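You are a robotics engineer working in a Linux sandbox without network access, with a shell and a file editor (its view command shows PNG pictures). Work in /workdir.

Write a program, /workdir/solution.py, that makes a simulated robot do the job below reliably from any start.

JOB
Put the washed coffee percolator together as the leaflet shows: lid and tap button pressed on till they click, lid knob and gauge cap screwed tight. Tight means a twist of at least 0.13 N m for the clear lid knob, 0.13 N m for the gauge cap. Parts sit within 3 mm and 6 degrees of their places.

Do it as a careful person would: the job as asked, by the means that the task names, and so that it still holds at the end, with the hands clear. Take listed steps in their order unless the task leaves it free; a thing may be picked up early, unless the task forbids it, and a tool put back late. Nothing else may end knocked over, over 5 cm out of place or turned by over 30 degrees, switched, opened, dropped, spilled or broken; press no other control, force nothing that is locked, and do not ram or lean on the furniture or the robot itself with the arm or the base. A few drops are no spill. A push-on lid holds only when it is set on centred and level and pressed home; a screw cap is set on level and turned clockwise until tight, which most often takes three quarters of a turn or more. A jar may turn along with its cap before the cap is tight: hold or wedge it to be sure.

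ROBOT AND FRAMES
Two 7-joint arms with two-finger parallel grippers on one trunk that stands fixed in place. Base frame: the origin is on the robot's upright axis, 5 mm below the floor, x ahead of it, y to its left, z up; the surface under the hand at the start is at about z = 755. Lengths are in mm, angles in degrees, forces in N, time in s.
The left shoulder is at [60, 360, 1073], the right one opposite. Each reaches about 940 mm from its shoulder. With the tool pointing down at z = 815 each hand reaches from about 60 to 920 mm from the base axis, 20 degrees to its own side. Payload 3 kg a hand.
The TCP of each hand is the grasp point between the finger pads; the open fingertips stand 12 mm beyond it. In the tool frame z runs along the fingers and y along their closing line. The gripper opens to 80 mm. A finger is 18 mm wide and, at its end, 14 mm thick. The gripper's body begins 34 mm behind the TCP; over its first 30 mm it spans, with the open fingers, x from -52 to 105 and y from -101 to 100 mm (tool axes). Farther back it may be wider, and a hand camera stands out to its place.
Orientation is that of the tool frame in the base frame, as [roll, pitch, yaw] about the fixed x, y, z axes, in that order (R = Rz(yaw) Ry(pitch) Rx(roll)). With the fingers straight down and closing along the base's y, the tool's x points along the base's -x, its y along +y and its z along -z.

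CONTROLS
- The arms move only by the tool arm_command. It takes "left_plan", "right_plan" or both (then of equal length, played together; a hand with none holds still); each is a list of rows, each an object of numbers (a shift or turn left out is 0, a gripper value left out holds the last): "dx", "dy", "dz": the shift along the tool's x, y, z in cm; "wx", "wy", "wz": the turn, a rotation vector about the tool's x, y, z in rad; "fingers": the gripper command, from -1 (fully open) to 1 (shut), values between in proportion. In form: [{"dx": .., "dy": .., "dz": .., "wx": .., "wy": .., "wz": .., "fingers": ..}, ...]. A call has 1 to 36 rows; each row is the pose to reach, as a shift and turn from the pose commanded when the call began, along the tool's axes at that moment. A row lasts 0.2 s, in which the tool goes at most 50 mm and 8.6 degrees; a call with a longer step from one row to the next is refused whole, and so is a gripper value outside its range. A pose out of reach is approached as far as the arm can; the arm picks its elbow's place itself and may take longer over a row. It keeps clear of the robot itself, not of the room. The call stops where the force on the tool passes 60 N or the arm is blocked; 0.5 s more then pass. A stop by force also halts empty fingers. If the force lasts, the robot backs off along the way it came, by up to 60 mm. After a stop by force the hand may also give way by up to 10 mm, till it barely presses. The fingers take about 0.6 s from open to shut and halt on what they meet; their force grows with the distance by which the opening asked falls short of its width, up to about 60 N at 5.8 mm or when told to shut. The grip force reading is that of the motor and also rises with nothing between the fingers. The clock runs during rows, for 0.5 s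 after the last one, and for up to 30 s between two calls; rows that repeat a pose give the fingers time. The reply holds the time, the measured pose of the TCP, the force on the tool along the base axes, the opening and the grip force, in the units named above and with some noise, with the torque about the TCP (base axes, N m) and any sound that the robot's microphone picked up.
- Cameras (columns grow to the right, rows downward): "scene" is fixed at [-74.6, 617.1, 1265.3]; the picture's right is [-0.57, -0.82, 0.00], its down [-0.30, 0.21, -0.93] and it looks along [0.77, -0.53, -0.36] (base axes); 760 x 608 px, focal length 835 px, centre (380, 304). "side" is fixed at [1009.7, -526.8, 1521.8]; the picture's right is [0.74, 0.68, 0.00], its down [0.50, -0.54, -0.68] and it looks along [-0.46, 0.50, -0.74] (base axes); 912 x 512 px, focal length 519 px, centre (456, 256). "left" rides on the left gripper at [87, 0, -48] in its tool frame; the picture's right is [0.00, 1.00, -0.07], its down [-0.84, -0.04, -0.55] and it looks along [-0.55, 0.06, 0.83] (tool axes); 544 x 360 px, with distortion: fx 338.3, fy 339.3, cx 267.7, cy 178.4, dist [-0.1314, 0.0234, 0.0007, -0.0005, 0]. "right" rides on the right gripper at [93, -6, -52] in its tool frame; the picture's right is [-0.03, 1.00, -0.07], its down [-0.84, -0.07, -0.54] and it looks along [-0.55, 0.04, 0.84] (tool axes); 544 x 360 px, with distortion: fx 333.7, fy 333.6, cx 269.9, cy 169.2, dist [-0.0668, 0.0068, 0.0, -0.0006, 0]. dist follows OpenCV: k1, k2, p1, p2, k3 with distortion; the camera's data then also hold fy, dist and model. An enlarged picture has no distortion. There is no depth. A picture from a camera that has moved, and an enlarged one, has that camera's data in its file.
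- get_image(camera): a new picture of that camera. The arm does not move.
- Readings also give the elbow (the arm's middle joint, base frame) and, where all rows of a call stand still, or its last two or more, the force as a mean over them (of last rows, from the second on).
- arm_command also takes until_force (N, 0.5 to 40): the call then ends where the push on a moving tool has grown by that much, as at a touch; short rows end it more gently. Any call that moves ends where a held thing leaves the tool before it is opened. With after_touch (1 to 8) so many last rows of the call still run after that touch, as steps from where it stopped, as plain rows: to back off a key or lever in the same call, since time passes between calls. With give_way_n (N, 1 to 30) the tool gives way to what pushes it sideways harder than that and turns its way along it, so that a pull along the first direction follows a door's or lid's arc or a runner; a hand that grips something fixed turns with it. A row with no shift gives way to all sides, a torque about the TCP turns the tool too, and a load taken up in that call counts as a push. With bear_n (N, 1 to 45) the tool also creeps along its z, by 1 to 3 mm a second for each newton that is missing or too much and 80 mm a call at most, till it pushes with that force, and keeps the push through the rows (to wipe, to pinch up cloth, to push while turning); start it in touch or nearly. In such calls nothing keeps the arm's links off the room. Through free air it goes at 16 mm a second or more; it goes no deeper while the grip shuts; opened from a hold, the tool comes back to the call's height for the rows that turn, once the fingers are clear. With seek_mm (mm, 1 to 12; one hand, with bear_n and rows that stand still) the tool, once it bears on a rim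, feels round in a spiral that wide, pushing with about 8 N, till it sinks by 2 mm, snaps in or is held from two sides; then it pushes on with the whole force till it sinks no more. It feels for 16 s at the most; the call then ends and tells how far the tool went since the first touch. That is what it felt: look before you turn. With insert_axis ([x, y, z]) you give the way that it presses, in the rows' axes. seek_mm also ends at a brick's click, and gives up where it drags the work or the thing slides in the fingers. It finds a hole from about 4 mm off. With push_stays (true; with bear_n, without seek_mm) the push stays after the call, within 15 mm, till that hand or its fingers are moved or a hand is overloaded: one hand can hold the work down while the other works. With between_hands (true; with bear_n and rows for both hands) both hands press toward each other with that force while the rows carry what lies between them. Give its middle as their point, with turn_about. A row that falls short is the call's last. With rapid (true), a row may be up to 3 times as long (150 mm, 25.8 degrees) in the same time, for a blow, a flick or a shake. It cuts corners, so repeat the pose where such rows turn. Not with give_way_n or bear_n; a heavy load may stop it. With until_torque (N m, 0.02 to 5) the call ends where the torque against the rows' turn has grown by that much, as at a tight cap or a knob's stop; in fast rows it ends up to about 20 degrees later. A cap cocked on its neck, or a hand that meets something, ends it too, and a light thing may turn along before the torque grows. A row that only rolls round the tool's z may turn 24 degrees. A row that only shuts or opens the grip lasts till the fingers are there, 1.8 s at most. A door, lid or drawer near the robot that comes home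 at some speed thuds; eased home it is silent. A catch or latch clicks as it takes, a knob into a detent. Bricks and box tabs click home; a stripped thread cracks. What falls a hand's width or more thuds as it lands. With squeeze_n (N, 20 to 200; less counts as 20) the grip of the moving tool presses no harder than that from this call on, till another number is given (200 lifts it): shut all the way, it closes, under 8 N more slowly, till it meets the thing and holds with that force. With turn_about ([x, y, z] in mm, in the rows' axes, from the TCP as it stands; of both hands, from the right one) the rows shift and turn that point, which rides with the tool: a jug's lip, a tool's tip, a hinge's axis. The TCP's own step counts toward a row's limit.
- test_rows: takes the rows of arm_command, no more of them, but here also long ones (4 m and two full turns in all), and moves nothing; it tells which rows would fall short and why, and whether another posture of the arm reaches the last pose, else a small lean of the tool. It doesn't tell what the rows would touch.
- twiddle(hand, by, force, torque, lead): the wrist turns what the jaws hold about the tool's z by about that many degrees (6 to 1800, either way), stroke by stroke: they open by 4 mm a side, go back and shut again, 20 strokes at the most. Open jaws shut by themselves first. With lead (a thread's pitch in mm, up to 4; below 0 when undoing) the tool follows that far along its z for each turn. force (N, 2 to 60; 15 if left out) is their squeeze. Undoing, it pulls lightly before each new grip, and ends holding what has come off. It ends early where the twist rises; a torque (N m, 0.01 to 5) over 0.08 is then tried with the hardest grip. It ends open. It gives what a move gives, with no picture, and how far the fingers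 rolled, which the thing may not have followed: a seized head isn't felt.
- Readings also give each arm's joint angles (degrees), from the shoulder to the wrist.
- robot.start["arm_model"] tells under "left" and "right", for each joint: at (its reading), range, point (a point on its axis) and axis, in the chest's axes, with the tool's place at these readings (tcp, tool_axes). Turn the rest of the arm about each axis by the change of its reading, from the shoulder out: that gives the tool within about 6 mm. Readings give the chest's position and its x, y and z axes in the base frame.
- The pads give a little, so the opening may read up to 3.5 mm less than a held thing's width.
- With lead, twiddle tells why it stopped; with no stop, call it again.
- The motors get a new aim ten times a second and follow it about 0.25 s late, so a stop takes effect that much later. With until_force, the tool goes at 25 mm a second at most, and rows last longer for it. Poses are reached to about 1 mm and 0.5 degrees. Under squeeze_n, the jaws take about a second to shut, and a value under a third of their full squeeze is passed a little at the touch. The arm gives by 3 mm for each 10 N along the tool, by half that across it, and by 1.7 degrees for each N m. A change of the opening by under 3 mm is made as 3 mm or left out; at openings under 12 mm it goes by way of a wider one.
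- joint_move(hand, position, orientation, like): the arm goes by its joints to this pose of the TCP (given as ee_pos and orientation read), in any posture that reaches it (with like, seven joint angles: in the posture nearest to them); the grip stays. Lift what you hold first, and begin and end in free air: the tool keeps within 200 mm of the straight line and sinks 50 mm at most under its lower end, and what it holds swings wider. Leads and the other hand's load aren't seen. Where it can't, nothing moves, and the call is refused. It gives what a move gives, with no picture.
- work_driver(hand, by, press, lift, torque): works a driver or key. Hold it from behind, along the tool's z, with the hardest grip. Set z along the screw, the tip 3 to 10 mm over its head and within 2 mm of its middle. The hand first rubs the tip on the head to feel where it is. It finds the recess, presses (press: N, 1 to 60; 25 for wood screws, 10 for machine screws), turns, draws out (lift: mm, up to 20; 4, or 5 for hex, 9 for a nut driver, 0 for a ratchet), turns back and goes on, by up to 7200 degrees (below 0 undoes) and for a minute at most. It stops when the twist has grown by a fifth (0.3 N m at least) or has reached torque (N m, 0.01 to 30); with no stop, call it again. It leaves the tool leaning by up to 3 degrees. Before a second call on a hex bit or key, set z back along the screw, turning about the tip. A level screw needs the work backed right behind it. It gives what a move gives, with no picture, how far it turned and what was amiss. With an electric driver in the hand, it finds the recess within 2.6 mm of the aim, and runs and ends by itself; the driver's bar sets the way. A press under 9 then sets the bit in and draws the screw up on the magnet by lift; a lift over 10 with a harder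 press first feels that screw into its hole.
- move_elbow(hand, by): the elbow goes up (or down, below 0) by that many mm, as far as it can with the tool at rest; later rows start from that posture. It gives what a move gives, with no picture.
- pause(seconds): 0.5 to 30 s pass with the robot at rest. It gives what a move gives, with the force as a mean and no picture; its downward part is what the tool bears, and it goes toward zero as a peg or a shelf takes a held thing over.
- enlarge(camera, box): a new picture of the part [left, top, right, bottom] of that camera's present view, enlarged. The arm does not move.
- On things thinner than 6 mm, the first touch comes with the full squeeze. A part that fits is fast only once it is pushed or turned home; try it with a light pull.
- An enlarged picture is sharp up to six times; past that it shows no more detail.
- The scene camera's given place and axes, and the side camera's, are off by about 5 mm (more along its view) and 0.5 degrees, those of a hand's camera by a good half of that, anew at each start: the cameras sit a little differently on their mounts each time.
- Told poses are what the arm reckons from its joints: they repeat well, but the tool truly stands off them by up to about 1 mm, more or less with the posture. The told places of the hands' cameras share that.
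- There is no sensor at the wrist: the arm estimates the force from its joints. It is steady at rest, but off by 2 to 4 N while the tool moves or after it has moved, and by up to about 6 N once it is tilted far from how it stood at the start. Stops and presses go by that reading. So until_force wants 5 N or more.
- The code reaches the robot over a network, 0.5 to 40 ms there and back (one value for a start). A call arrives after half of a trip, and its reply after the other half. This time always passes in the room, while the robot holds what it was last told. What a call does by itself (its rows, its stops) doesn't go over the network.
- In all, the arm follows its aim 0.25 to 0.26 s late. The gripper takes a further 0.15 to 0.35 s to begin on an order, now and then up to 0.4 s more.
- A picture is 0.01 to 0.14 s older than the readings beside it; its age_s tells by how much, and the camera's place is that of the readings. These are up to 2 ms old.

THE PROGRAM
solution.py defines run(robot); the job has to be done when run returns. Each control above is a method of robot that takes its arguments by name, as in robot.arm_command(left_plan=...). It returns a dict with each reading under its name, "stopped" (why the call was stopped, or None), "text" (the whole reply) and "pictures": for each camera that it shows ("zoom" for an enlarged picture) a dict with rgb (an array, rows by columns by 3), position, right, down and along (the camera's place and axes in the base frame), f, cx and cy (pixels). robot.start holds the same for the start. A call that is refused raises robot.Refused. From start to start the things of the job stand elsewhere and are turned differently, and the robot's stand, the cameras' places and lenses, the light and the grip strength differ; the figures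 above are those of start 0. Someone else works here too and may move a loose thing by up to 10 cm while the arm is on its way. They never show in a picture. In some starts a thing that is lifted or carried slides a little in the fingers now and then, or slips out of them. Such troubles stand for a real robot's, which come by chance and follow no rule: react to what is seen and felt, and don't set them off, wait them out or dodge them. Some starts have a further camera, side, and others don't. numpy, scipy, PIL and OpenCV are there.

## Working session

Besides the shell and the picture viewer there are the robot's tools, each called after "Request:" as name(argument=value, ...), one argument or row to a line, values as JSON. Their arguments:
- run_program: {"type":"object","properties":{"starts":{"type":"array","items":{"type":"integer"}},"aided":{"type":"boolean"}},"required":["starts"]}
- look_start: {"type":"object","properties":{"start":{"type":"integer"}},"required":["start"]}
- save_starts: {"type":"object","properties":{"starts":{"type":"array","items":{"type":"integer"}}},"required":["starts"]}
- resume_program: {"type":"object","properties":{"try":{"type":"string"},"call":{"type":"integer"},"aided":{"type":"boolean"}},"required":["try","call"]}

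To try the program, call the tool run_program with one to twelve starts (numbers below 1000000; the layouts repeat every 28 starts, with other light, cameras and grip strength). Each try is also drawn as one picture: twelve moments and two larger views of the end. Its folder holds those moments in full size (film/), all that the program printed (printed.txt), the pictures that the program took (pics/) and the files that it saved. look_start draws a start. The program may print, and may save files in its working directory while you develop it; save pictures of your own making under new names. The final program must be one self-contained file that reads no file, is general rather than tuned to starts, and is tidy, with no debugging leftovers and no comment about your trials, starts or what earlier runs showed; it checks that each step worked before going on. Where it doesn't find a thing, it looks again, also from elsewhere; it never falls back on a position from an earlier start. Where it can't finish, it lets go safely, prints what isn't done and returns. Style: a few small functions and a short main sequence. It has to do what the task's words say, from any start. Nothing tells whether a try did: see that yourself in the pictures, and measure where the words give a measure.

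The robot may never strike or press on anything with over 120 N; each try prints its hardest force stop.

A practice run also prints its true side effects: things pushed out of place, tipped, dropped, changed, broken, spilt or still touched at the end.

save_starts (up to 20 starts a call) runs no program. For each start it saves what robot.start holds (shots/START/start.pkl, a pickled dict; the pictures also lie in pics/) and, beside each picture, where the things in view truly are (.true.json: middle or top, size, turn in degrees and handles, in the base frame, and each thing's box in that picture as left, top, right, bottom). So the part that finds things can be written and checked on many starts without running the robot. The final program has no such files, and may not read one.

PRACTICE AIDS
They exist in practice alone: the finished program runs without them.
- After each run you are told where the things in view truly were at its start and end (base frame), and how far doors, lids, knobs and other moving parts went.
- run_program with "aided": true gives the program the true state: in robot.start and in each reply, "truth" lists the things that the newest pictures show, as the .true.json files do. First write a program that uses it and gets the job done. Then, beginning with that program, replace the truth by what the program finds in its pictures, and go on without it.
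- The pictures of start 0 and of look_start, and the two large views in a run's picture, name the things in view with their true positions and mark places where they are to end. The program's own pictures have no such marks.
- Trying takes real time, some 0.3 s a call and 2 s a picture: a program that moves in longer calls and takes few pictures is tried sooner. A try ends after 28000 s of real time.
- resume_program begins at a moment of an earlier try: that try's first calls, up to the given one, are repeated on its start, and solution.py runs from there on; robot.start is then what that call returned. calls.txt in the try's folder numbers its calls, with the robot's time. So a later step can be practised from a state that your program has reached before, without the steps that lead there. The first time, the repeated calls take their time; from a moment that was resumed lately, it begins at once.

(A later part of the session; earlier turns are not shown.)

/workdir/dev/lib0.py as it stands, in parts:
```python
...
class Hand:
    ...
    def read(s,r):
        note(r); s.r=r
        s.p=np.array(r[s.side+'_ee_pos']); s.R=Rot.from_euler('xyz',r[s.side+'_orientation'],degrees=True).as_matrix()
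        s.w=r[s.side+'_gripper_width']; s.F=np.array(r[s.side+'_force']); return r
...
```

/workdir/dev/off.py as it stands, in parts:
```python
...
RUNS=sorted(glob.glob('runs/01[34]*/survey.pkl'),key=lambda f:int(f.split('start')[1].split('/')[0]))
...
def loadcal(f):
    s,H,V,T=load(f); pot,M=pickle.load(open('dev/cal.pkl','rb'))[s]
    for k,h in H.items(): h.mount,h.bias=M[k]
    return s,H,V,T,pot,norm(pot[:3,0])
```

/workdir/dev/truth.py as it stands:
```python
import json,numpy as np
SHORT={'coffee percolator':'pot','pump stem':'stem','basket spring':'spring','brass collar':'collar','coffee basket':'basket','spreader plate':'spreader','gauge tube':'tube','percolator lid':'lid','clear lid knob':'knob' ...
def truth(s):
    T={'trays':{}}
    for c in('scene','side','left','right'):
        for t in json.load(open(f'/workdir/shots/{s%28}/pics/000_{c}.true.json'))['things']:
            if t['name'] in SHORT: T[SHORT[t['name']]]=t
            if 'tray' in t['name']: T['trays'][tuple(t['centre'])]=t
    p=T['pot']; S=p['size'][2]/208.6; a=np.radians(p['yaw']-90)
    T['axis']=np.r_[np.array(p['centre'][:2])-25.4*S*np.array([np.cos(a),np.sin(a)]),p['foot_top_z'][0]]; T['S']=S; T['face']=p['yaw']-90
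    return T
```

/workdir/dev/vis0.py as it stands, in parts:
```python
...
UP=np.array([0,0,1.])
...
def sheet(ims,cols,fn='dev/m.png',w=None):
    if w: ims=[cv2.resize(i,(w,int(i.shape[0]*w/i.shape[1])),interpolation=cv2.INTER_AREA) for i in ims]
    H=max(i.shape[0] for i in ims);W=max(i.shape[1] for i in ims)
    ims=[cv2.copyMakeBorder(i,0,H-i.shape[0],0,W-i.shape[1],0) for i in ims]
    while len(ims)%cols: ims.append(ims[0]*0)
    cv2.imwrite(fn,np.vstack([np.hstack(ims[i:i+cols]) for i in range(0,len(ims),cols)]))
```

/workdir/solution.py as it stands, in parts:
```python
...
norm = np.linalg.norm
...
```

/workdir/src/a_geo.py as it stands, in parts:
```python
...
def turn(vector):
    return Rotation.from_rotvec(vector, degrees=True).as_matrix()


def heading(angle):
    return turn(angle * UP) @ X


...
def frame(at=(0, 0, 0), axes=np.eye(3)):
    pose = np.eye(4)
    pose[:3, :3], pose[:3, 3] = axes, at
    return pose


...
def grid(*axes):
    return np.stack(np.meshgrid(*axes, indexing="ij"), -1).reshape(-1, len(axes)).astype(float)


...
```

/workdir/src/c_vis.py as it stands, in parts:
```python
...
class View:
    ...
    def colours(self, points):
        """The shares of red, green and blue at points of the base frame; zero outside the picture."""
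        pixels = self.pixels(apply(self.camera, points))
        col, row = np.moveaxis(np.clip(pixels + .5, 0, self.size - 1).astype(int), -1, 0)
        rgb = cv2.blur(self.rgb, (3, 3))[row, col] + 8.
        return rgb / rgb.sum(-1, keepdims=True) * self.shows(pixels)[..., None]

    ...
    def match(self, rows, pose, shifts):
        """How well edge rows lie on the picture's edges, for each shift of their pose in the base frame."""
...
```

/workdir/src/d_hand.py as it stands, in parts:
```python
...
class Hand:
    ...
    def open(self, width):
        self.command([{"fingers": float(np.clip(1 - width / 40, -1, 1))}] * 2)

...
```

View /workdir/dev/m.png

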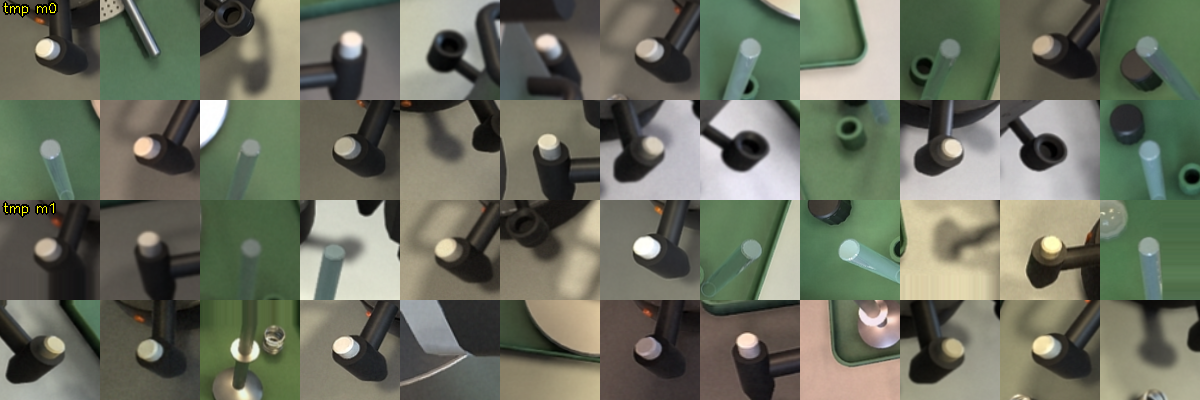

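```bash
cd /workdir; cat > dev/t6.py <<'E'
exec(open('dev/off.py').read())
ims=[]
for f in RUNS:
    s,H,V,T,pot,S=loadcal(f); W=[v for v in V if v.tag in('wide','first')]; c=pot[:3,3]
    xs,ys=np.arange(-320,360,2),np.arange(-520,520,2); spots=c+grid(xs,ys,[11])
    col=np.array([v.colours(spots) for v in W]); green=np.sort(col[...,1]-col[...,[0,2]].mean(-1),0)[-3].reshape(len(xs),-1)
    g2=np.sort(np.minimum(col[...,1]-col[...,0],1.5*(col[...,1]-col[...,2])),0)[-3].reshape(len(xs),-1)
    mask=cv2.morphologyEx(np.uint8(g2>.04),cv2.MORPH_OPEN,np.ones((3,3))); im=cv2.cvtColor(np.uint8(np.clip(g2*1500+60,0,255)),8); o=[]
    for k in cv2.findContours(mask,cv2.RETR_EXTERNAL,cv2.CHAIN_APPROX_SIMPLE)[0]:
        if cv2.contourArea(k)>4000:
            r=cv2.minAreaRect(k); B=cv2.boxPoints(r); cv2.polylines(im,[np.int32(B)],True,(0,0,255)); P=c[:2]+2*B[:,::-1]+[xs[0],ys[0]]
            for t in T['trays'].values():
                if norm(P.mean(0)-t['centre'][:2])<90:
                    Q=(P-t['centre'][:2])@turn(UP*t['yaw'])[:2,:2]; e=abs(Q)-np.array(t['size'][:2])/2; o.append('%.1f..%.1f'%(e.min(),e.max()))
    ims.append(im[::-1,::-1].copy())
    W=[v for v in V if v.tag in('wide','first','cal','watch')]
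    rows=grid([0],range(-170,171,10),[0],[0],[1],[0],[0]); sh=grid(np.arange(70,330,1.),[0],range(120,170,2)); A=np.arange(-12,12.1,.5)
    sc=np.array([np.mean([v.match(rows,frame(c,turn(a*UP)),sh) for v in W],0) for a in A]); i,j=np.unravel_index(sc.argmax(),sc.shape)
    tr=''
    if 'leaflet' in T:
        t=T['leaflet']; n=heading(t['yaw']+90); tr='true %.0f z %.0f a %.0f'%(((np.array(t['centre'])-c)@n-77.5)/n[0],t['foot_top_z'][0]-c[2],t['yaw']+90)
    print(s,o,'ledge',sh[j],A[i],'%.2f %.2f'%(sc.max(),sc[:,abs(sh[:,0]-sh[j,0])>25].max()),tr,flush=True)
sheet(ims,4,w=400)
E
python3 dev/t6.py
```

```text
6 ['-1.0..4.8', '-0.4..7.6'] ledge [145.   0. 150.] 6.0 0.14 0.11 true 145 z 145 a 7
8 ['-88.6..3.7', '-1.1..1.1'] ledge [147.   0. 152.] 4.5 0.20 0.09 true 147 z 145 a 5
12 ['-2.6..2.4', '-0.7..2.6'] ledge [262.   0. 150.] 6.5 0.16 0.15 true 261 z 145 a 7
13 ['-0.3..7.0', '-1.6..3.5'] ledge [149.   0. 152.] 0.0 0.14 0.10 true 149 z 145 a 0
15 ['-1.0..3.5', '-2.7..4.3'] ledge [173.   0. 152.] 5.0 0.17 0.11 true 174 z 145 a 5
16 ['-65.3..5.5', '-2.1..5.1'] ledge [160.   0. 150.] -3.5 0.19 0.11 true 159 z 144 a -3
20 ['-1.3..4.9', '-1.1..4.4'] ledge [167.   0. 150.] -7.0 0.20 0.13 true 167 z 144 a -7
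24 ['-1.9..5.0', '-1.8..3.3'] ledge [253.   0. 152.] -7.0 0.12 0.09 true 255 z 145 a -7
25 ['-1.6..0.3', '-5.5..5.9'] ledge [149.   0. 150.] 0.5 0.21 0.13 true 150 z 145 a 1
29 ['-1.3..5.5', '-1.7..7.2'] ledge [103.   0. 152.] 7.0 0.16 0.08 true 104 z 145 a 7
31 ['-1.7..3.1', '-2.3..5.5'] ledge [148.   0. 150.] -6.5 0.19 0.12 true 148 z 145 a -7
32 ['-1.6..3.6', '-2.5..2.6'] ledge [184.   0. 152.] -5.5 0.16 0.10 true 185 z 145 a -5
37 ['-0.7..4.4', '-2.1..5.5'] ledge [188.   0. 152.] 2.5 0.17 0.13 true 189 z 146 a 2
45 [] ledge [159.   0. 152.] 6.5 0.20 0.11 true 161 z 146 a 7
46 ['-1.6..3.2', '-1.2..5.6'] ledge [203.   0. 150.] -6.0 0.18 0.14 true 202 z 146 a -6
54 ['-2.3..3.7', '-1.1..2.7'] ledge [176.   0. 150.] 3.5 0.16 0.11 true 174 z 146 a 3
```

View /workdir/dev/m.png

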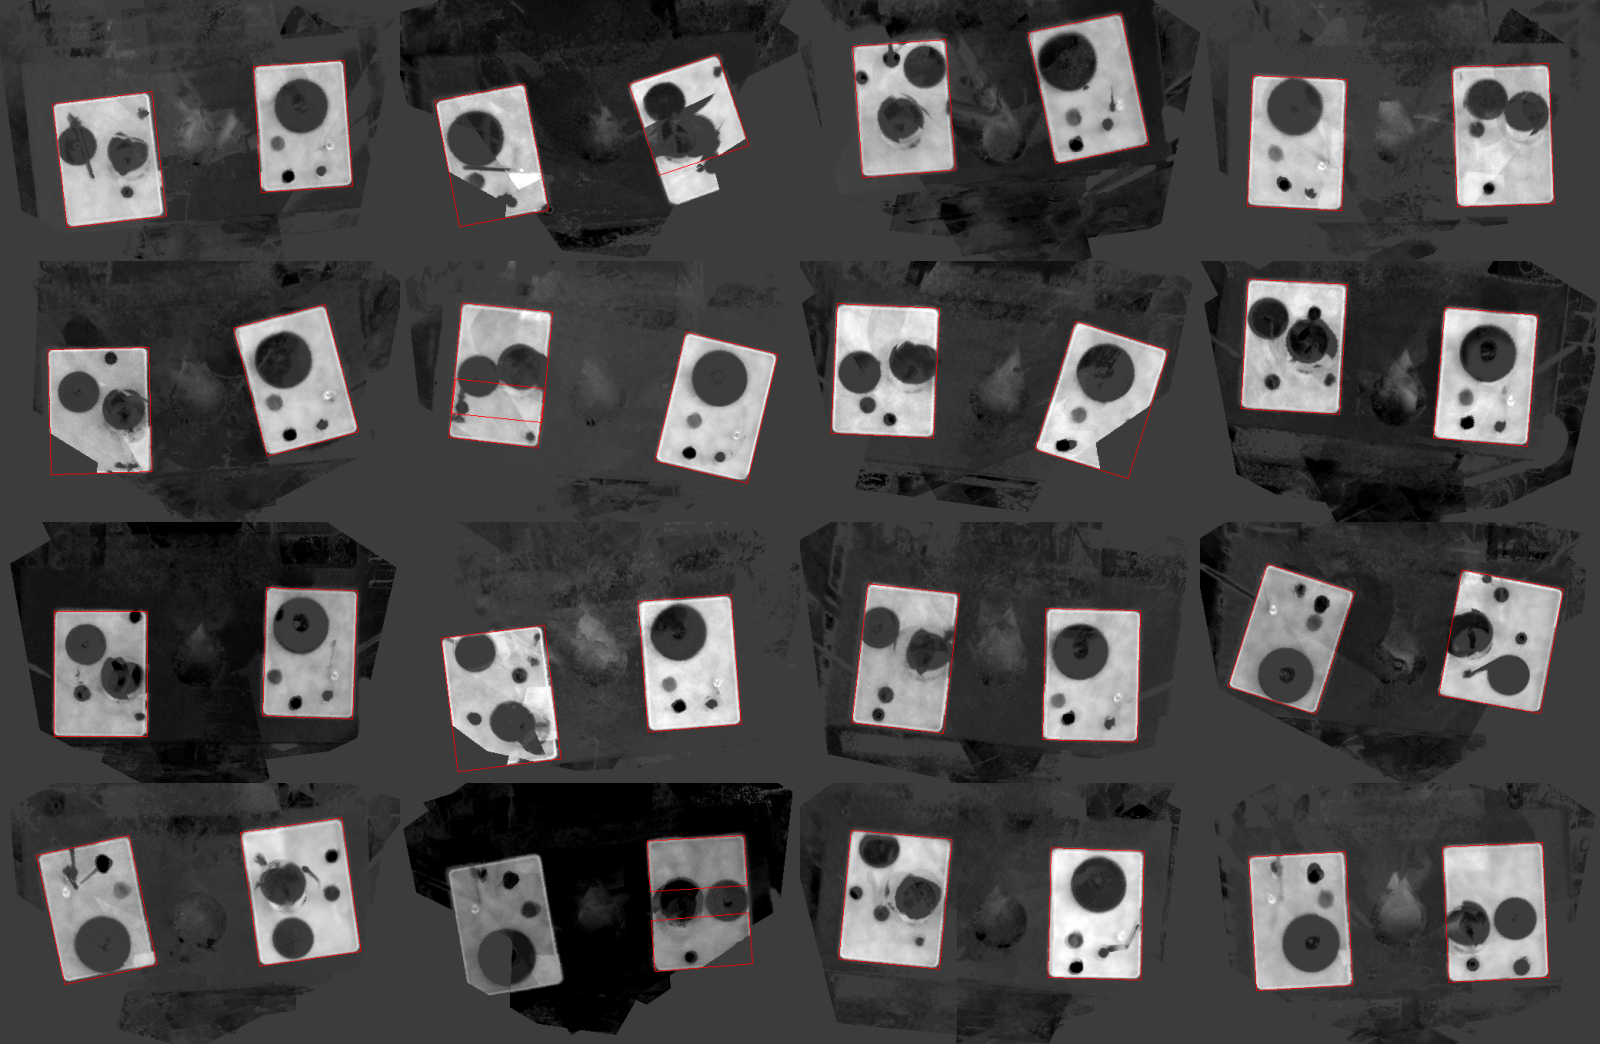

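```bash
cd /workdir && ls -la . src dev && cat src/a_geo.py src/b_shapes.py
```

```text
.:
total 52
drwxr-xr-x  8 agent agent  4096 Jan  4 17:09 .
drwxr-xr-x 22 root  root   4096 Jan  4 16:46 ..
drwxr-xr-x  2 agent agent  4096 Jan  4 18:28 dev
drwxr-xr-x  2 agent agent  4096 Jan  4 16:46 pics
drwxr-xr-x 28 agent agent  4096 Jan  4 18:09 runs
drwxr-xr-x 30 agent agent  4096 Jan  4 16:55 shots
-rw-r--r--  1 agent agent 17615 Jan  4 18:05 solution.py
drwxr-xr-x  2 agent agent  4096 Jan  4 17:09 src
drwxr-xr-x  3 agent agent  4096 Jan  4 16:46 start0

dev:
total 3648
drwxr-xr-x 2 agent agent    4096 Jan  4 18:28 .
drwxr-xr-x 8 agent agent    4096 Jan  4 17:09 ..
-rw-r--r-- 1 agent agent    9797 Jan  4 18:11 cal.pkl
-rw-r--r-- 1 agent agent    1089 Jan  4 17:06 cal0.py
-rw-r--r-- 1 agent agent    1210 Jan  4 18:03 dbg.py
-rw-r--r-- 1 agent agent    1430 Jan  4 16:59 e1.py
-rw-r--r-- 1 agent agent    2644 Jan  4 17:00 e2.py
-rw-r--r-- 1 agent agent    1017 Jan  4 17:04 e3.py
-rw-r--r-- 1 agent agent    6673 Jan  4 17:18 e4.py
-rw-r--r-- 1 agent agent    1442 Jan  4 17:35 e5.py
-rw-r--r-- 1 agent agent    1254 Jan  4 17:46 e6.py
-rw-r--r-- 1 agent agent    2323 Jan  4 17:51 e7.py
-rw-r--r-- 1 agent agent    1454 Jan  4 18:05 e8.py
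-rw-r--r-- 1 agent agent    1361 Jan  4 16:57 leaf.py
-rw-r--r-- 1 agent agent    2500 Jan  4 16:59 lib0.py
-rw-r--r-- 1 agent agent 1812825 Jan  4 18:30 m.png
-rw-r--r-- 1 agent agent 1259584 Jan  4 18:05 m0.png
-rw-r--r-- 1 agent agent  512236 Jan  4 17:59 m1.png
-rw-r--r-- 1 agent agent     725 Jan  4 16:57 mont.py
-rw-r--r-- 1 agent agent     293 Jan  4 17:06 mount24.pkl
-rw-r--r-- 1 agent agent    1446 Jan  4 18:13 off.py
-rw-r--r-- 1 agent agent    1512 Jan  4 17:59 plan0.py
-rw-r--r-- 1 agent agent    1800 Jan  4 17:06 prof.py
-rw-r--r-- 1 agent agent    2688 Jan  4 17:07 prof2.py
-rw-r--r-- 1 agent agent     984 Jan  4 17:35 state11.py
-rw-r--r-- 1 agent agent    1600 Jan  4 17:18 t1.py
-rw-r--r-- 1 agent agent    1491 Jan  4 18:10 t2.py
-rw-r--r-- 1 agent agent    1420 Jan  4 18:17 t3.py
-rw-r--r-- 1 agent agent     695 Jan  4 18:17 t4.py
-rw-r--r-- 1 agent agent    2077 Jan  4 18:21 t5.py
-rw-r--r-- 1 agent agent    1768 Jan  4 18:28 t6.py
-rw-r--r-- 1 agent agent     497 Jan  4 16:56 tab.py
-rw-r--r-- 1 agent agent     836 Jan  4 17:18 truth.py
-rw-r--r-- 1 agent agent    5999 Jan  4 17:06 vis0.py

src:
total 32
drwxr-xr-x 2 agent agent 4096 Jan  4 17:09 .
drwxr-xr-x 8 agent agent 4096 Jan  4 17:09 ..
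-rw-r--r-- 1 agent agent 4065 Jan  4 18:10 a_geo.py
-rw-r--r-- 1 agent agent 1803 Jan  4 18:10 b_shapes.py
-rw-r--r-- 1 agent agent 7772 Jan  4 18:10 c_vis.py
-rw-r--r-- 1 agent agent 4452 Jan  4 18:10 d_hand.py
"""Put a coffee percolator together.

Every part is a solid of revolution, so it is found by laying its outline on the edges in the
hand cameras' pictures. Lengths are in mm, for a percolator of nominal size; angles in degrees.
"""
from functools import cached_property

import cv2
import numpy as np
from scipy.spatial.transform import Rotation

X, Y, UP = np.eye(3)
FINGERS_DOWN = np.diag([-1., 1, -1])
norm = np.linalg.norm
inv = np.linalg.inv


class Trouble(Exception):
    """A step did not work."""


# ------------------------------------------------------------------ geometry

def unit(v):
    return v / (norm(v, axis=-1, keepdims=True) + 1e-12)


def turn(vector):
    return Rotation.from_rotvec(vector, degrees=True).as_matrix()


def heading(angle):
    return turn(angle * UP) @ X


def bearing(v):
    return np.degrees(np.arctan2(v[1], v[0]))


def wrap(angle):
    return (angle + 180) % 360 - 180


def frame(at=(0, 0, 0), axes=np.eye(3)):
    pose = np.eye(4)
    pose[:3, :3], pose[:3, 3] = axes, at
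    return pose


def apply(pose, points):
    return points @ pose[:3, :3].T + pose[:3, 3]


def shifted(pose, by):
    return frame(by) @ pose


def grid(*axes):
    return np.stack(np.meshgrid(*axes, indexing="ij"), -1).reshape(-1, len(axes)).astype(float)


def tilt(pose):
    return np.degrees(np.arccos(np.clip(unit(pose[:3, 2])[2], -1, 1)))


def attitude(yaw, lean=0, roll=0):
    """Tool axes: fingers down, swung by lean away from the camera's side, then turned by yaw."""
    return Rotation.from_euler("ZYX", [yaw, -lean, roll], degrees=True).as_matrix() @ FINGERS_DOWN


class Shape:
    """A solid of revolution: its (radius, height) profile, and the corners that show as rings.

    lit marks rings whose inside is brighter (1) or darker (-1) than their outside.
    """

    def __init__(self, profile, rings, lit=None, clear=False):
        self.profile, self.rings, self.lit = np.array(profile, float), rings, lit or {}
        self.radius, self.height = self.profile.max(0)
        self.low = self.profile[:, 1].min()
        self.middle = UP * (self.low + self.height) / 2
        self.solid = np.zeros((int(8 * (self.height - self.low)) + 34, int(8 * self.radius) + 18), np.uint8)
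        if not clear:
            cv2.fillPoly(self.solid, [np.int32(8 * (self.profile - [0, self.low - 2]) + .5)], 1)
            self.solid = cv2.erode(self.solid, np.ones((3, 3)))

    def inside(self, points):
        row = np.clip(8 * (points[..., 2] - self.low + 2) + .5, 0, self.solid.shape[0] - 1)
        col = np.clip(8 * np.hypot(points[..., 0], points[..., 1]) + .5, 0, self.solid.shape[1] - 1)
        return self.solid[row.astype(int), col.astype(int)] > 0

    def outline(self, eye, step):
        """The edges seen from eye, about step apart, as rows of point, tangent and lit."""
        facing, off, rows = np.arctan2(eye[1], eye[0]), np.hypot(*eye[:2]) + 1e-6, []

        def add(r, z, a, tangent, lit=0):
            rows.append(np.column_stack(np.broadcast_arrays(r * np.cos(a), r * np.sin(a), z, *tangent, lit)))

        for i in self.rings:
            r, z = self.profile[i]
            a = facing + np.linspace(0, 2 * np.pi, int(np.clip(6.3 * r / step, 8, 90)), endpoint=False)
            add(r, z, a, (-np.sin(a), np.cos(a), 0), self.lit.get(i, 0))
        for (r0, z0), (r1, z1) in zip(self.profile, self.profile[1:]):
            slope = (r1 - r0) / max(z1 - z0, 1e-6)
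            cosine = (r0 + slope * (eye[2] - z0)) / off
            if z1 - z0 > 2.5 and abs(cosine) < 1:
                n = int(np.clip((z1 - z0) * off / norm(eye) / step, 1, 40))
                z = z0 + (z1 - z0) * (np.arange(n) + .5) / n
                for a in facing + np.arccos(cosine) * np.array([-1, 1]):
                    add(r0 + slope * (z - z0), z, a, (slope * np.cos(a), slope * np.sin(a), 1))
        rows = np.vstack(rows)
        depth = np.arange(.7, np.hypot(2 * self.radius, self.height - self.low), .8)[:, None]
        return rows[~self.inside(rows[:, None, :3] + unit(eye - rows[:, None, :3]) * depth).any(1)]


RIM = Shape([(67.9, 208.6), (65.3, 208.6)], [0, 1], {0: 1, 1: -1})
BODY = Shape([(0, 45), (67.9, 45), (67.9, 208.6), (65.3, 208.6), (65.3, 50), (0, 50)], [2])
SOCKET = Shape([(0, 0), (10, 0), (10, 19), (6.3, 19), (6.3, 1), (0, 1)], [1, 2, 3])
GAUGE = Shape([(0, 153.7), (12.5, 153.7), (12.5, 171.3), (9.6, 171.3), (9.6, 178.1), (8.8, 179), (6.5, 177.6),
               (6.5, 155), (0, 155)], [1, 2, 3, 4, 6])
TAP = Shape([(0, 28), (5.5, 28), (11.6, 44), (11.6, 73.7), (6.8, 73.7), (6.8, 82), (5.4, 83.5), (0, 83.5)],
            [1, 3, 4, 5, 6])
STEM = Shape([(0, 0), (17.5, 0), (19.4, 1.4), (19.4, 7.3), (4.9, 15.1), (4.9, 63.7), (9.7, 67.5), (9.7, 69.5),
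              (4.9, 69.5), (4.9, 158.8), (2.8, 160.9), (0, 160.9)], [2, 3, 4, 6, 7, 8, 9, 10])
SPRING = Shape([(0, 0), (8.4, 0.5), (8.4, 18.6), (6.8, 18.6), (6.8, 1), (0, 1)], [1, 2, 3])
COLLAR = Shape([(0, 0), (13.5, 0), (13.4, 9.6), (6.5, 9.6), (5.6, 8.6), (5.6, .5), (0, .5)], [1, 2, 3, 4])
BASKET = Shape([(0, 0), (50.5, .5), (50.5, 41.6), (48, 41.6), (48, 2.8), (8.6, 2.8), (8.6, 42), (5.7, 42),
                (5.7, 3), (0, 3)], [1, 2, 3, 5, 6, 7])
SPREADER = Shape([(0, 0), (52.3, 0), (52.3, 2.8), (10.5, 2.8), (10.5, 17.4), (5.7, 17.4), (5.7, 1), (0, 1)],
                 [1, 2, 3, 4, 5])
LID = Shape([(0, 0), (64.8, 0), (64.8, 3.8), (70.8, 3.8), (70.8, 6.8), (20.3, 11.4), (20.3, 25), (14.5, 25),
             (14.5, 32), (11.6, 32.7), (11.6, 20), (0, 20)], [3, 4, 5, 6, 7, 8, 9])
KNOB = Shape([(0, 0), (18.1, 0), (18.3, 8.5), (18.5, 17.9), (15.9, 23.8), (9, 28.2), (0, 29.3)], [1, 2, 3])
TUBE = Shape([(0, 0), (5.8, 0), (5.8, 131), (4.8, 132), (0, 132)], [1, 2, 3])
CAP = Shape([(0, 0), (13.4, 0), (13.4, 23.3), (13.1, 25.6), (11.7, 27.1), (0, 27.1)], [1, 3, 4])
BUTTON = Shape([(0, 0), (12.6, 0), (12.6, 19.4), (0, 22.3)], [1, 2])
```

```bash
cd /workdir && cat src/c_vis.py src/d_hand.py
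```

```text
# ------------------------------------------------------------------ seeing

class View:
    """A hand camera's picture with its colour gradients."""

    def __init__(self, picture, hand):
        self.rgb, self.f, self.hand = picture["rgb"], picture["f"], hand
        self.centre, self.size = np.array([picture["cx"], picture["cy"]]) - .5, np.array(self.rgb.shape[1::-1])
        self.given = camera_pose(picture)
        smooth = cv2.GaussianBlur(22 * np.sqrt(np.float32(self.rgb) + 30), (0, 0), 1)
        self.gx, self.gy = (cv2.Sobel(smooth, -1, dx, 1 - dx) / 8 for dx in (1, 0))
        self.noise = max(.25, np.percentile(np.sqrt((self.gx ** 2 + self.gy ** 2).sum(2)), 25))

    @property
    def camera(self):
        """The transform from the base frame to the camera's."""
        return inv(shifted(self.given @ self.hand.mount, self.hand.bias))

    def pixels(self, points):
        """Where points, given in the camera's frame, show."""
        return self.centre + self.f * points[..., :2] / np.maximum(points[..., 2:], 1)

    def shows(self, pixels, margin=3):
        return ((pixels > margin) & (pixels < self.size - 1 - margin)).all(-1)

    def colours(self, points):
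        """The shares of red, green and blue at points of the base frame; zero outside the picture."""
        pixels = self.pixels(apply(self.camera, points))
        col, row = np.moveaxis(np.clip(pixels + .5, 0, self.size - 1).astype(int), -1, 0)
        rgb = cv2.blur(self.rgb, (3, 3))[row, col] + 8.
        return rgb / rgb.sum(-1, keepdims=True) * self.shows(pixels)[..., None]

    def outline(self, shape, pose, spacing=5):
        """The edge rows of a shape at pose, in the camera's frame, spacing pixels apart."""
        eye = inv(pose)[:3, 3]
        return shape.outline(eye, spacing * norm(eye - shape.middle) / self.f)

    def trace(self, rows, pose):
        """Pixels and normals of edge rows."""
        pixels = self.pixels(apply(pose, rows[:, :3]))
        along = self.pixels(apply(pose, rows[:, :3] + .1 * rows[:, 3:6])) - pixels
        return pixels, unit(along)[:, ::-1] * [1, -1]

    def strength(self, across, along):
        """How surely, from 0 to 1, there is an edge with these gradients across and along it."""
        aligned = np.clip((across ** 2 - 3 * along ** 2) / (across ** 2 + along ** 2 + 1e-6), 0, 1)
        return aligned * across ** 2 / (across ** 2 + 9 * self.noise ** 2) * np.sqrt(across / (across + 4))

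    def edges(self, pixels, normals, lit, reach):
        """Offsets and strengths of the edges met along each normal."""
        steps = np.arange(-reach, reach + .1, .5)
        spots = np.float32(pixels[:, None] + steps[:, None] * normals[:, None])
        gx, gy = (cv2.remap(g, spots, None, cv2.INTER_CUBIC) for g in (self.gx, self.gy))
        nx, ny = normals.T[:, :, None, None]
        slope = gx * nx + gy * ny
        across, along = norm(slope, axis=2), norm(gx * ny - gy * nx, axis=2)[:, 1:-1]
        before, here, after = across[:, :-2], across[:, 1:-1], across[:, 2:]
        peak = (here > before) & (here >= after) & (slope.sum(2)[:, 1:-1] * lit[:, None] >= 0)
        offset = steps[1:-1] + peak * .25 * (before - after) / np.minimum(before - 2 * here + after, -1e-6)
        return offset, peak * self.strength(here, along)

    @cached_property
    def ridges(self):
        """For 12 normals, how much more each pixel is an edge than its surroundings are."""
        slopes = [norm(self.gx * nx + self.gy * ny, axis=2) for nx, ny, _ in map(heading, range(0, 180, 15))]
        maps = [self.strength(slopes[k], slopes[k - 6]) for k in range(12)]
        maps = np.float32([cv2.GaussianBlur(m, (0, 0), .8) - cv2.GaussianBlur(m, (0, 0), 6) for m in maps])
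        return np.pad(maps[:, 1:-1, 1:-1], ((0, 0), (1, 1), (1, 1)))

    def match(self, rows, pose, shifts):
        """How well edge rows lie on the picture's edges, for each shift of their pose in the base frame."""
        camera = self.camera
        normals = self.trace(rows, camera @ pose)[1]
        pixels = self.pixels(apply(camera @ pose, rows[:, :3]) + (shifts @ camera[:3, :3].T)[:, None])
        col, row = np.moveaxis(np.clip(pixels + .5, 0, self.size - 1).astype(int), -1, 0)
        return self.ridges[np.rint(bearing(normals.T) / 15).astype(int) % 12, row, col].mean(1)


def camera_pose(picture):
    return frame(picture["position"], np.column_stack([picture[k] for k in ("right", "down", "along")]))


def sweep(views, shape, pose, shifts):
    """How well a shape shows in each view, for each shift of its pose."""
    scores = np.zeros((len(views), len(shifts)))
    tiles = shifts[:, :2] // 80 @ [1000, 1]
    for tile in np.unique(tiles):
        group = shifts[tiles == tile]
        there = shifted(pose, group.mean(0))
        for view, score in zip(views, scores):
            if view.shows(view.pixels(apply(view.camera @ there, shape.middle) + 0), -.25 * view.f):
                rows = view.outline(shape, view.camera @ there, 3)
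                score[tiles == tile] = view.match(rows[::len(rows) // 90 + 1], there, group - group.mean(0))
    return scores


def peaks(scores, spots, count, apart=15):
    """The indices of the best spots that lie apart from each other."""
    scores, best = scores.copy(), []
    for _ in range(count):
        best.append(scores.argmax())
        scores[norm(spots - spots[best[-1]], axis=1) < apart] = -9
    return best


def adjust(scene, count, slack=6):
    """Lay outlines on the pictures' edges, starting up to about slack pixels off.

    scene(x) lists (view, shape, pose in the camera's frame) for count unknowns x, each expected
    within about 1 of zero. Returns x and, for each entry, the share of its outline that is found.
    """
    x = np.zeros(count)
    for step, blur in enumerate(np.geomspace(slack, .7, 9)):
        entries = scene(x)
        if step % 4 == 0:
            outlines = [view.outline(shape, pose) for view, shape, pose in entries]
        nudged = [scene(x + dx) for dx in 1e-3 * np.eye(count)]
        terms = []
        for i, ((view, _, pose), rows) in enumerate(zip(entries, outlines)):
            pixels, normals = view.trace(rows, pose)
            offset, strength = view.edges(pixels, normals, rows[:, 6], round(3 * blur) + 2)
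            moved = np.array([view.pixels(apply(other[i][2], rows[:, :3])) for other in nudged])
            shown = view.shows(pixels)
            terms.append((offset, strength * shown[:, None], 1e3 * ((moved - pixels) * normals).sum(2).T,
                          shown, np.full(len(rows), i)))
        offset, strength, rate, shown, entry = map(np.concatenate, zip(*terms))
        dx = np.zeros(count)
        for _ in range(6):
            pull = strength * np.exp(-.5 * ((offset - (rate @ dx)[:, None]) / blur) ** 2)
            total = pull.sum(1)
            found = total / (total + .15)
            weighted = rate.T * found / (4 * blur ** 2)
            aim = (pull * offset).sum(1) / (total + 1e-9)
            dx = np.linalg.solve(weighted @ rate + np.eye(count), weighted @ aim - x)
        x = x + dx
    return x, np.bincount(entry, found) / np.maximum(np.bincount(entry, shown), 10)


def fit(views, shape, pose, freedom, slack=6, about=None):
    """Refine a shape's pose. freedom: the likely shifts and turns, in the frame about."""
    about = frame(apply(pose, shape.middle)) if about is None else about
    basis = np.diag(freedom)[np.flatnonzero(freedom)]
    cameras, local = [view.camera for view in views], inv(about) @ pose

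    def placed(x):
        move = x @ basis
        return about @ frame(move[:3], turn(move[3:])) @ local

    x, found = adjust(lambda x: [(v, shape, c @ placed(x)) for v, c in zip(views, cameras)], len(basis), slack)
    return placed(x), found


# ------------------------------------------------------------------ hands

class Hand:
    """One arm with its gripper and camera."""

    def __init__(self, robot, side):
        self.robot, self.side, self.sign = robot, side, 1 if side == "left" else -1
        self.shoulder = robot.start["chest position"] + np.array(robot.start["arm_model"][side]["point"][0])
        self.mount, self.bias = np.eye(4), np.zeros(3)
        self.note(robot.start)
        self.lens = robot.start["pictures"][side]
        self.camera = inv(self.pose) @ camera_pose(self.lens)

    def note(self, reply):
        axes = Rotation.from_euler("xyz", reply[self.side + "_orientation"], degrees=True).as_matrix()
        self.pose = frame(reply[self.side + "_ee_pos"] + self.bias, axes)
        self.at = self.pose[:3, 3]
        self.width = reply[self.side + "_gripper_width"]
        self.force = np.array(reply[self.side + "_force"])
        self.reply = reply
        return reply

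    def angles(self, pose):
        """Yaw, lean and roll of a tool pose, with the yaw in the range that the wrist can roll through."""
        yaw, pitch, roll = Rotation.from_matrix(pose[:3, :3] @ FINGERS_DOWN).as_euler("ZYX", degrees=True)
        return np.array([self.easy_yaw(pose) + wrap(yaw - self.easy_yaw(pose)), -pitch, roll])

    def easy_yaw(self, pose):
        return bearing(pose[:3, 3] - self.shoulder) - 45 * self.sign

    def stretch(self, pose):
        """By how much a tool pose lies beyond the arm's easy reach."""
        wrist = apply(inv(pose), self.shoulder) + 207 * UP
        return np.hypot(np.hypot(*wrist[:2]) - 88, wrist[2]) - 695

    def command(self, rows, **options):
        return self.note(self.robot.arm_command(**{self.side + "_plan": rows}, **options))

    def rows(self, poses):
        moves = [inv(self.pose) @ pose for pose in poses]
        values = [[*m[:3, 3] / 10, *Rotation.from_matrix(m[:3, :3]).as_rotvec()] for m in moves]
        return [dict(zip(("dx", "dy", "dz", "wx", "wy", "wz"), map(float, row))) for row in values]

    def move(self, *goals, step=40, rest=2, **options):
        """Go through the goals in straight lines, step mm to a row, and rest there for some rows."""
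        stops = [np.r_[pose[:3, 3], self.angles(pose)] for pose in (self.pose, *goals)]
        path = []
        for start, end in zip(stops, stops[1:]):
            count = int(max(norm((end - start)[:3]) / step, norm((end - start)[3:]) / 7.8)) + 1
            path += [frame(p[:3], attitude(*p[3:])) for p in np.linspace(start, end, count + 1)[1:]]
        path += path[-1:] * rest
        for first in range(0, len(path), 36):
            self.command(self.rows(path[first:first + 36]), **options)
        return self.reply

    def settle(self, goal):
        for _ in range(3):
            if norm(goal[:3, 3] - self.at) < .35:
                break
            self.move(goal, rest=1)

    def open(self, width):
        self.command([{"fingers": float(np.clip(1 - width / 40, -1, 1))}] * 2)

    def shut(self, squeeze):
        self.command([{"fingers": 1}] * 2, squeeze_n=squeeze)

    def aimed(self, target, inward, lean, distance, off=(0, 0)):
        """A tool pose within reach whose camera has target at that distance, off its axis by (right, down)."""
        sight = apply(self.camera, distance * unit(np.array([*off, 1])))
        for more in range(0, 45, 3):
            axes = attitude(-self.sign * inward, lean + more / 2)
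            pose = frame(target - axes @ sight + 2 * more * unit(self.shoulder - target), axes)
            if self.stretch(pose) < 0:
                break
        return pose

    def look(self, target=None, radius=0):
        """A picture of everything in view, or of the ball round target."""
        size = np.array(self.lens["rgb"].shape[1::-1])
        middle = half = size / 2
        if target is not None:
            spot = apply(inv(self.pose @ self.camera @ self.mount), target)
            ray = np.clip(spot[:2] / max(spot[2], 1), -1, 1)
            ray = ray * (1 + self.lens.get("dist", [0])[0] * ray @ ray)
            half = size * np.clip(self.lens["f"] * radius / max(spot[2], 1) / size[1], 1 / 12, .5)
            middle = np.clip([self.lens["cx"], self.lens["cy"]] + self.lens["f"] * ray, half, size - half)
        box = [int(round(v)) for v in (*middle - half, *middle + half)]
        return View(self.robot.enlarge(camera=self.side, box=box)["pictures"]["zoom"], self)
```

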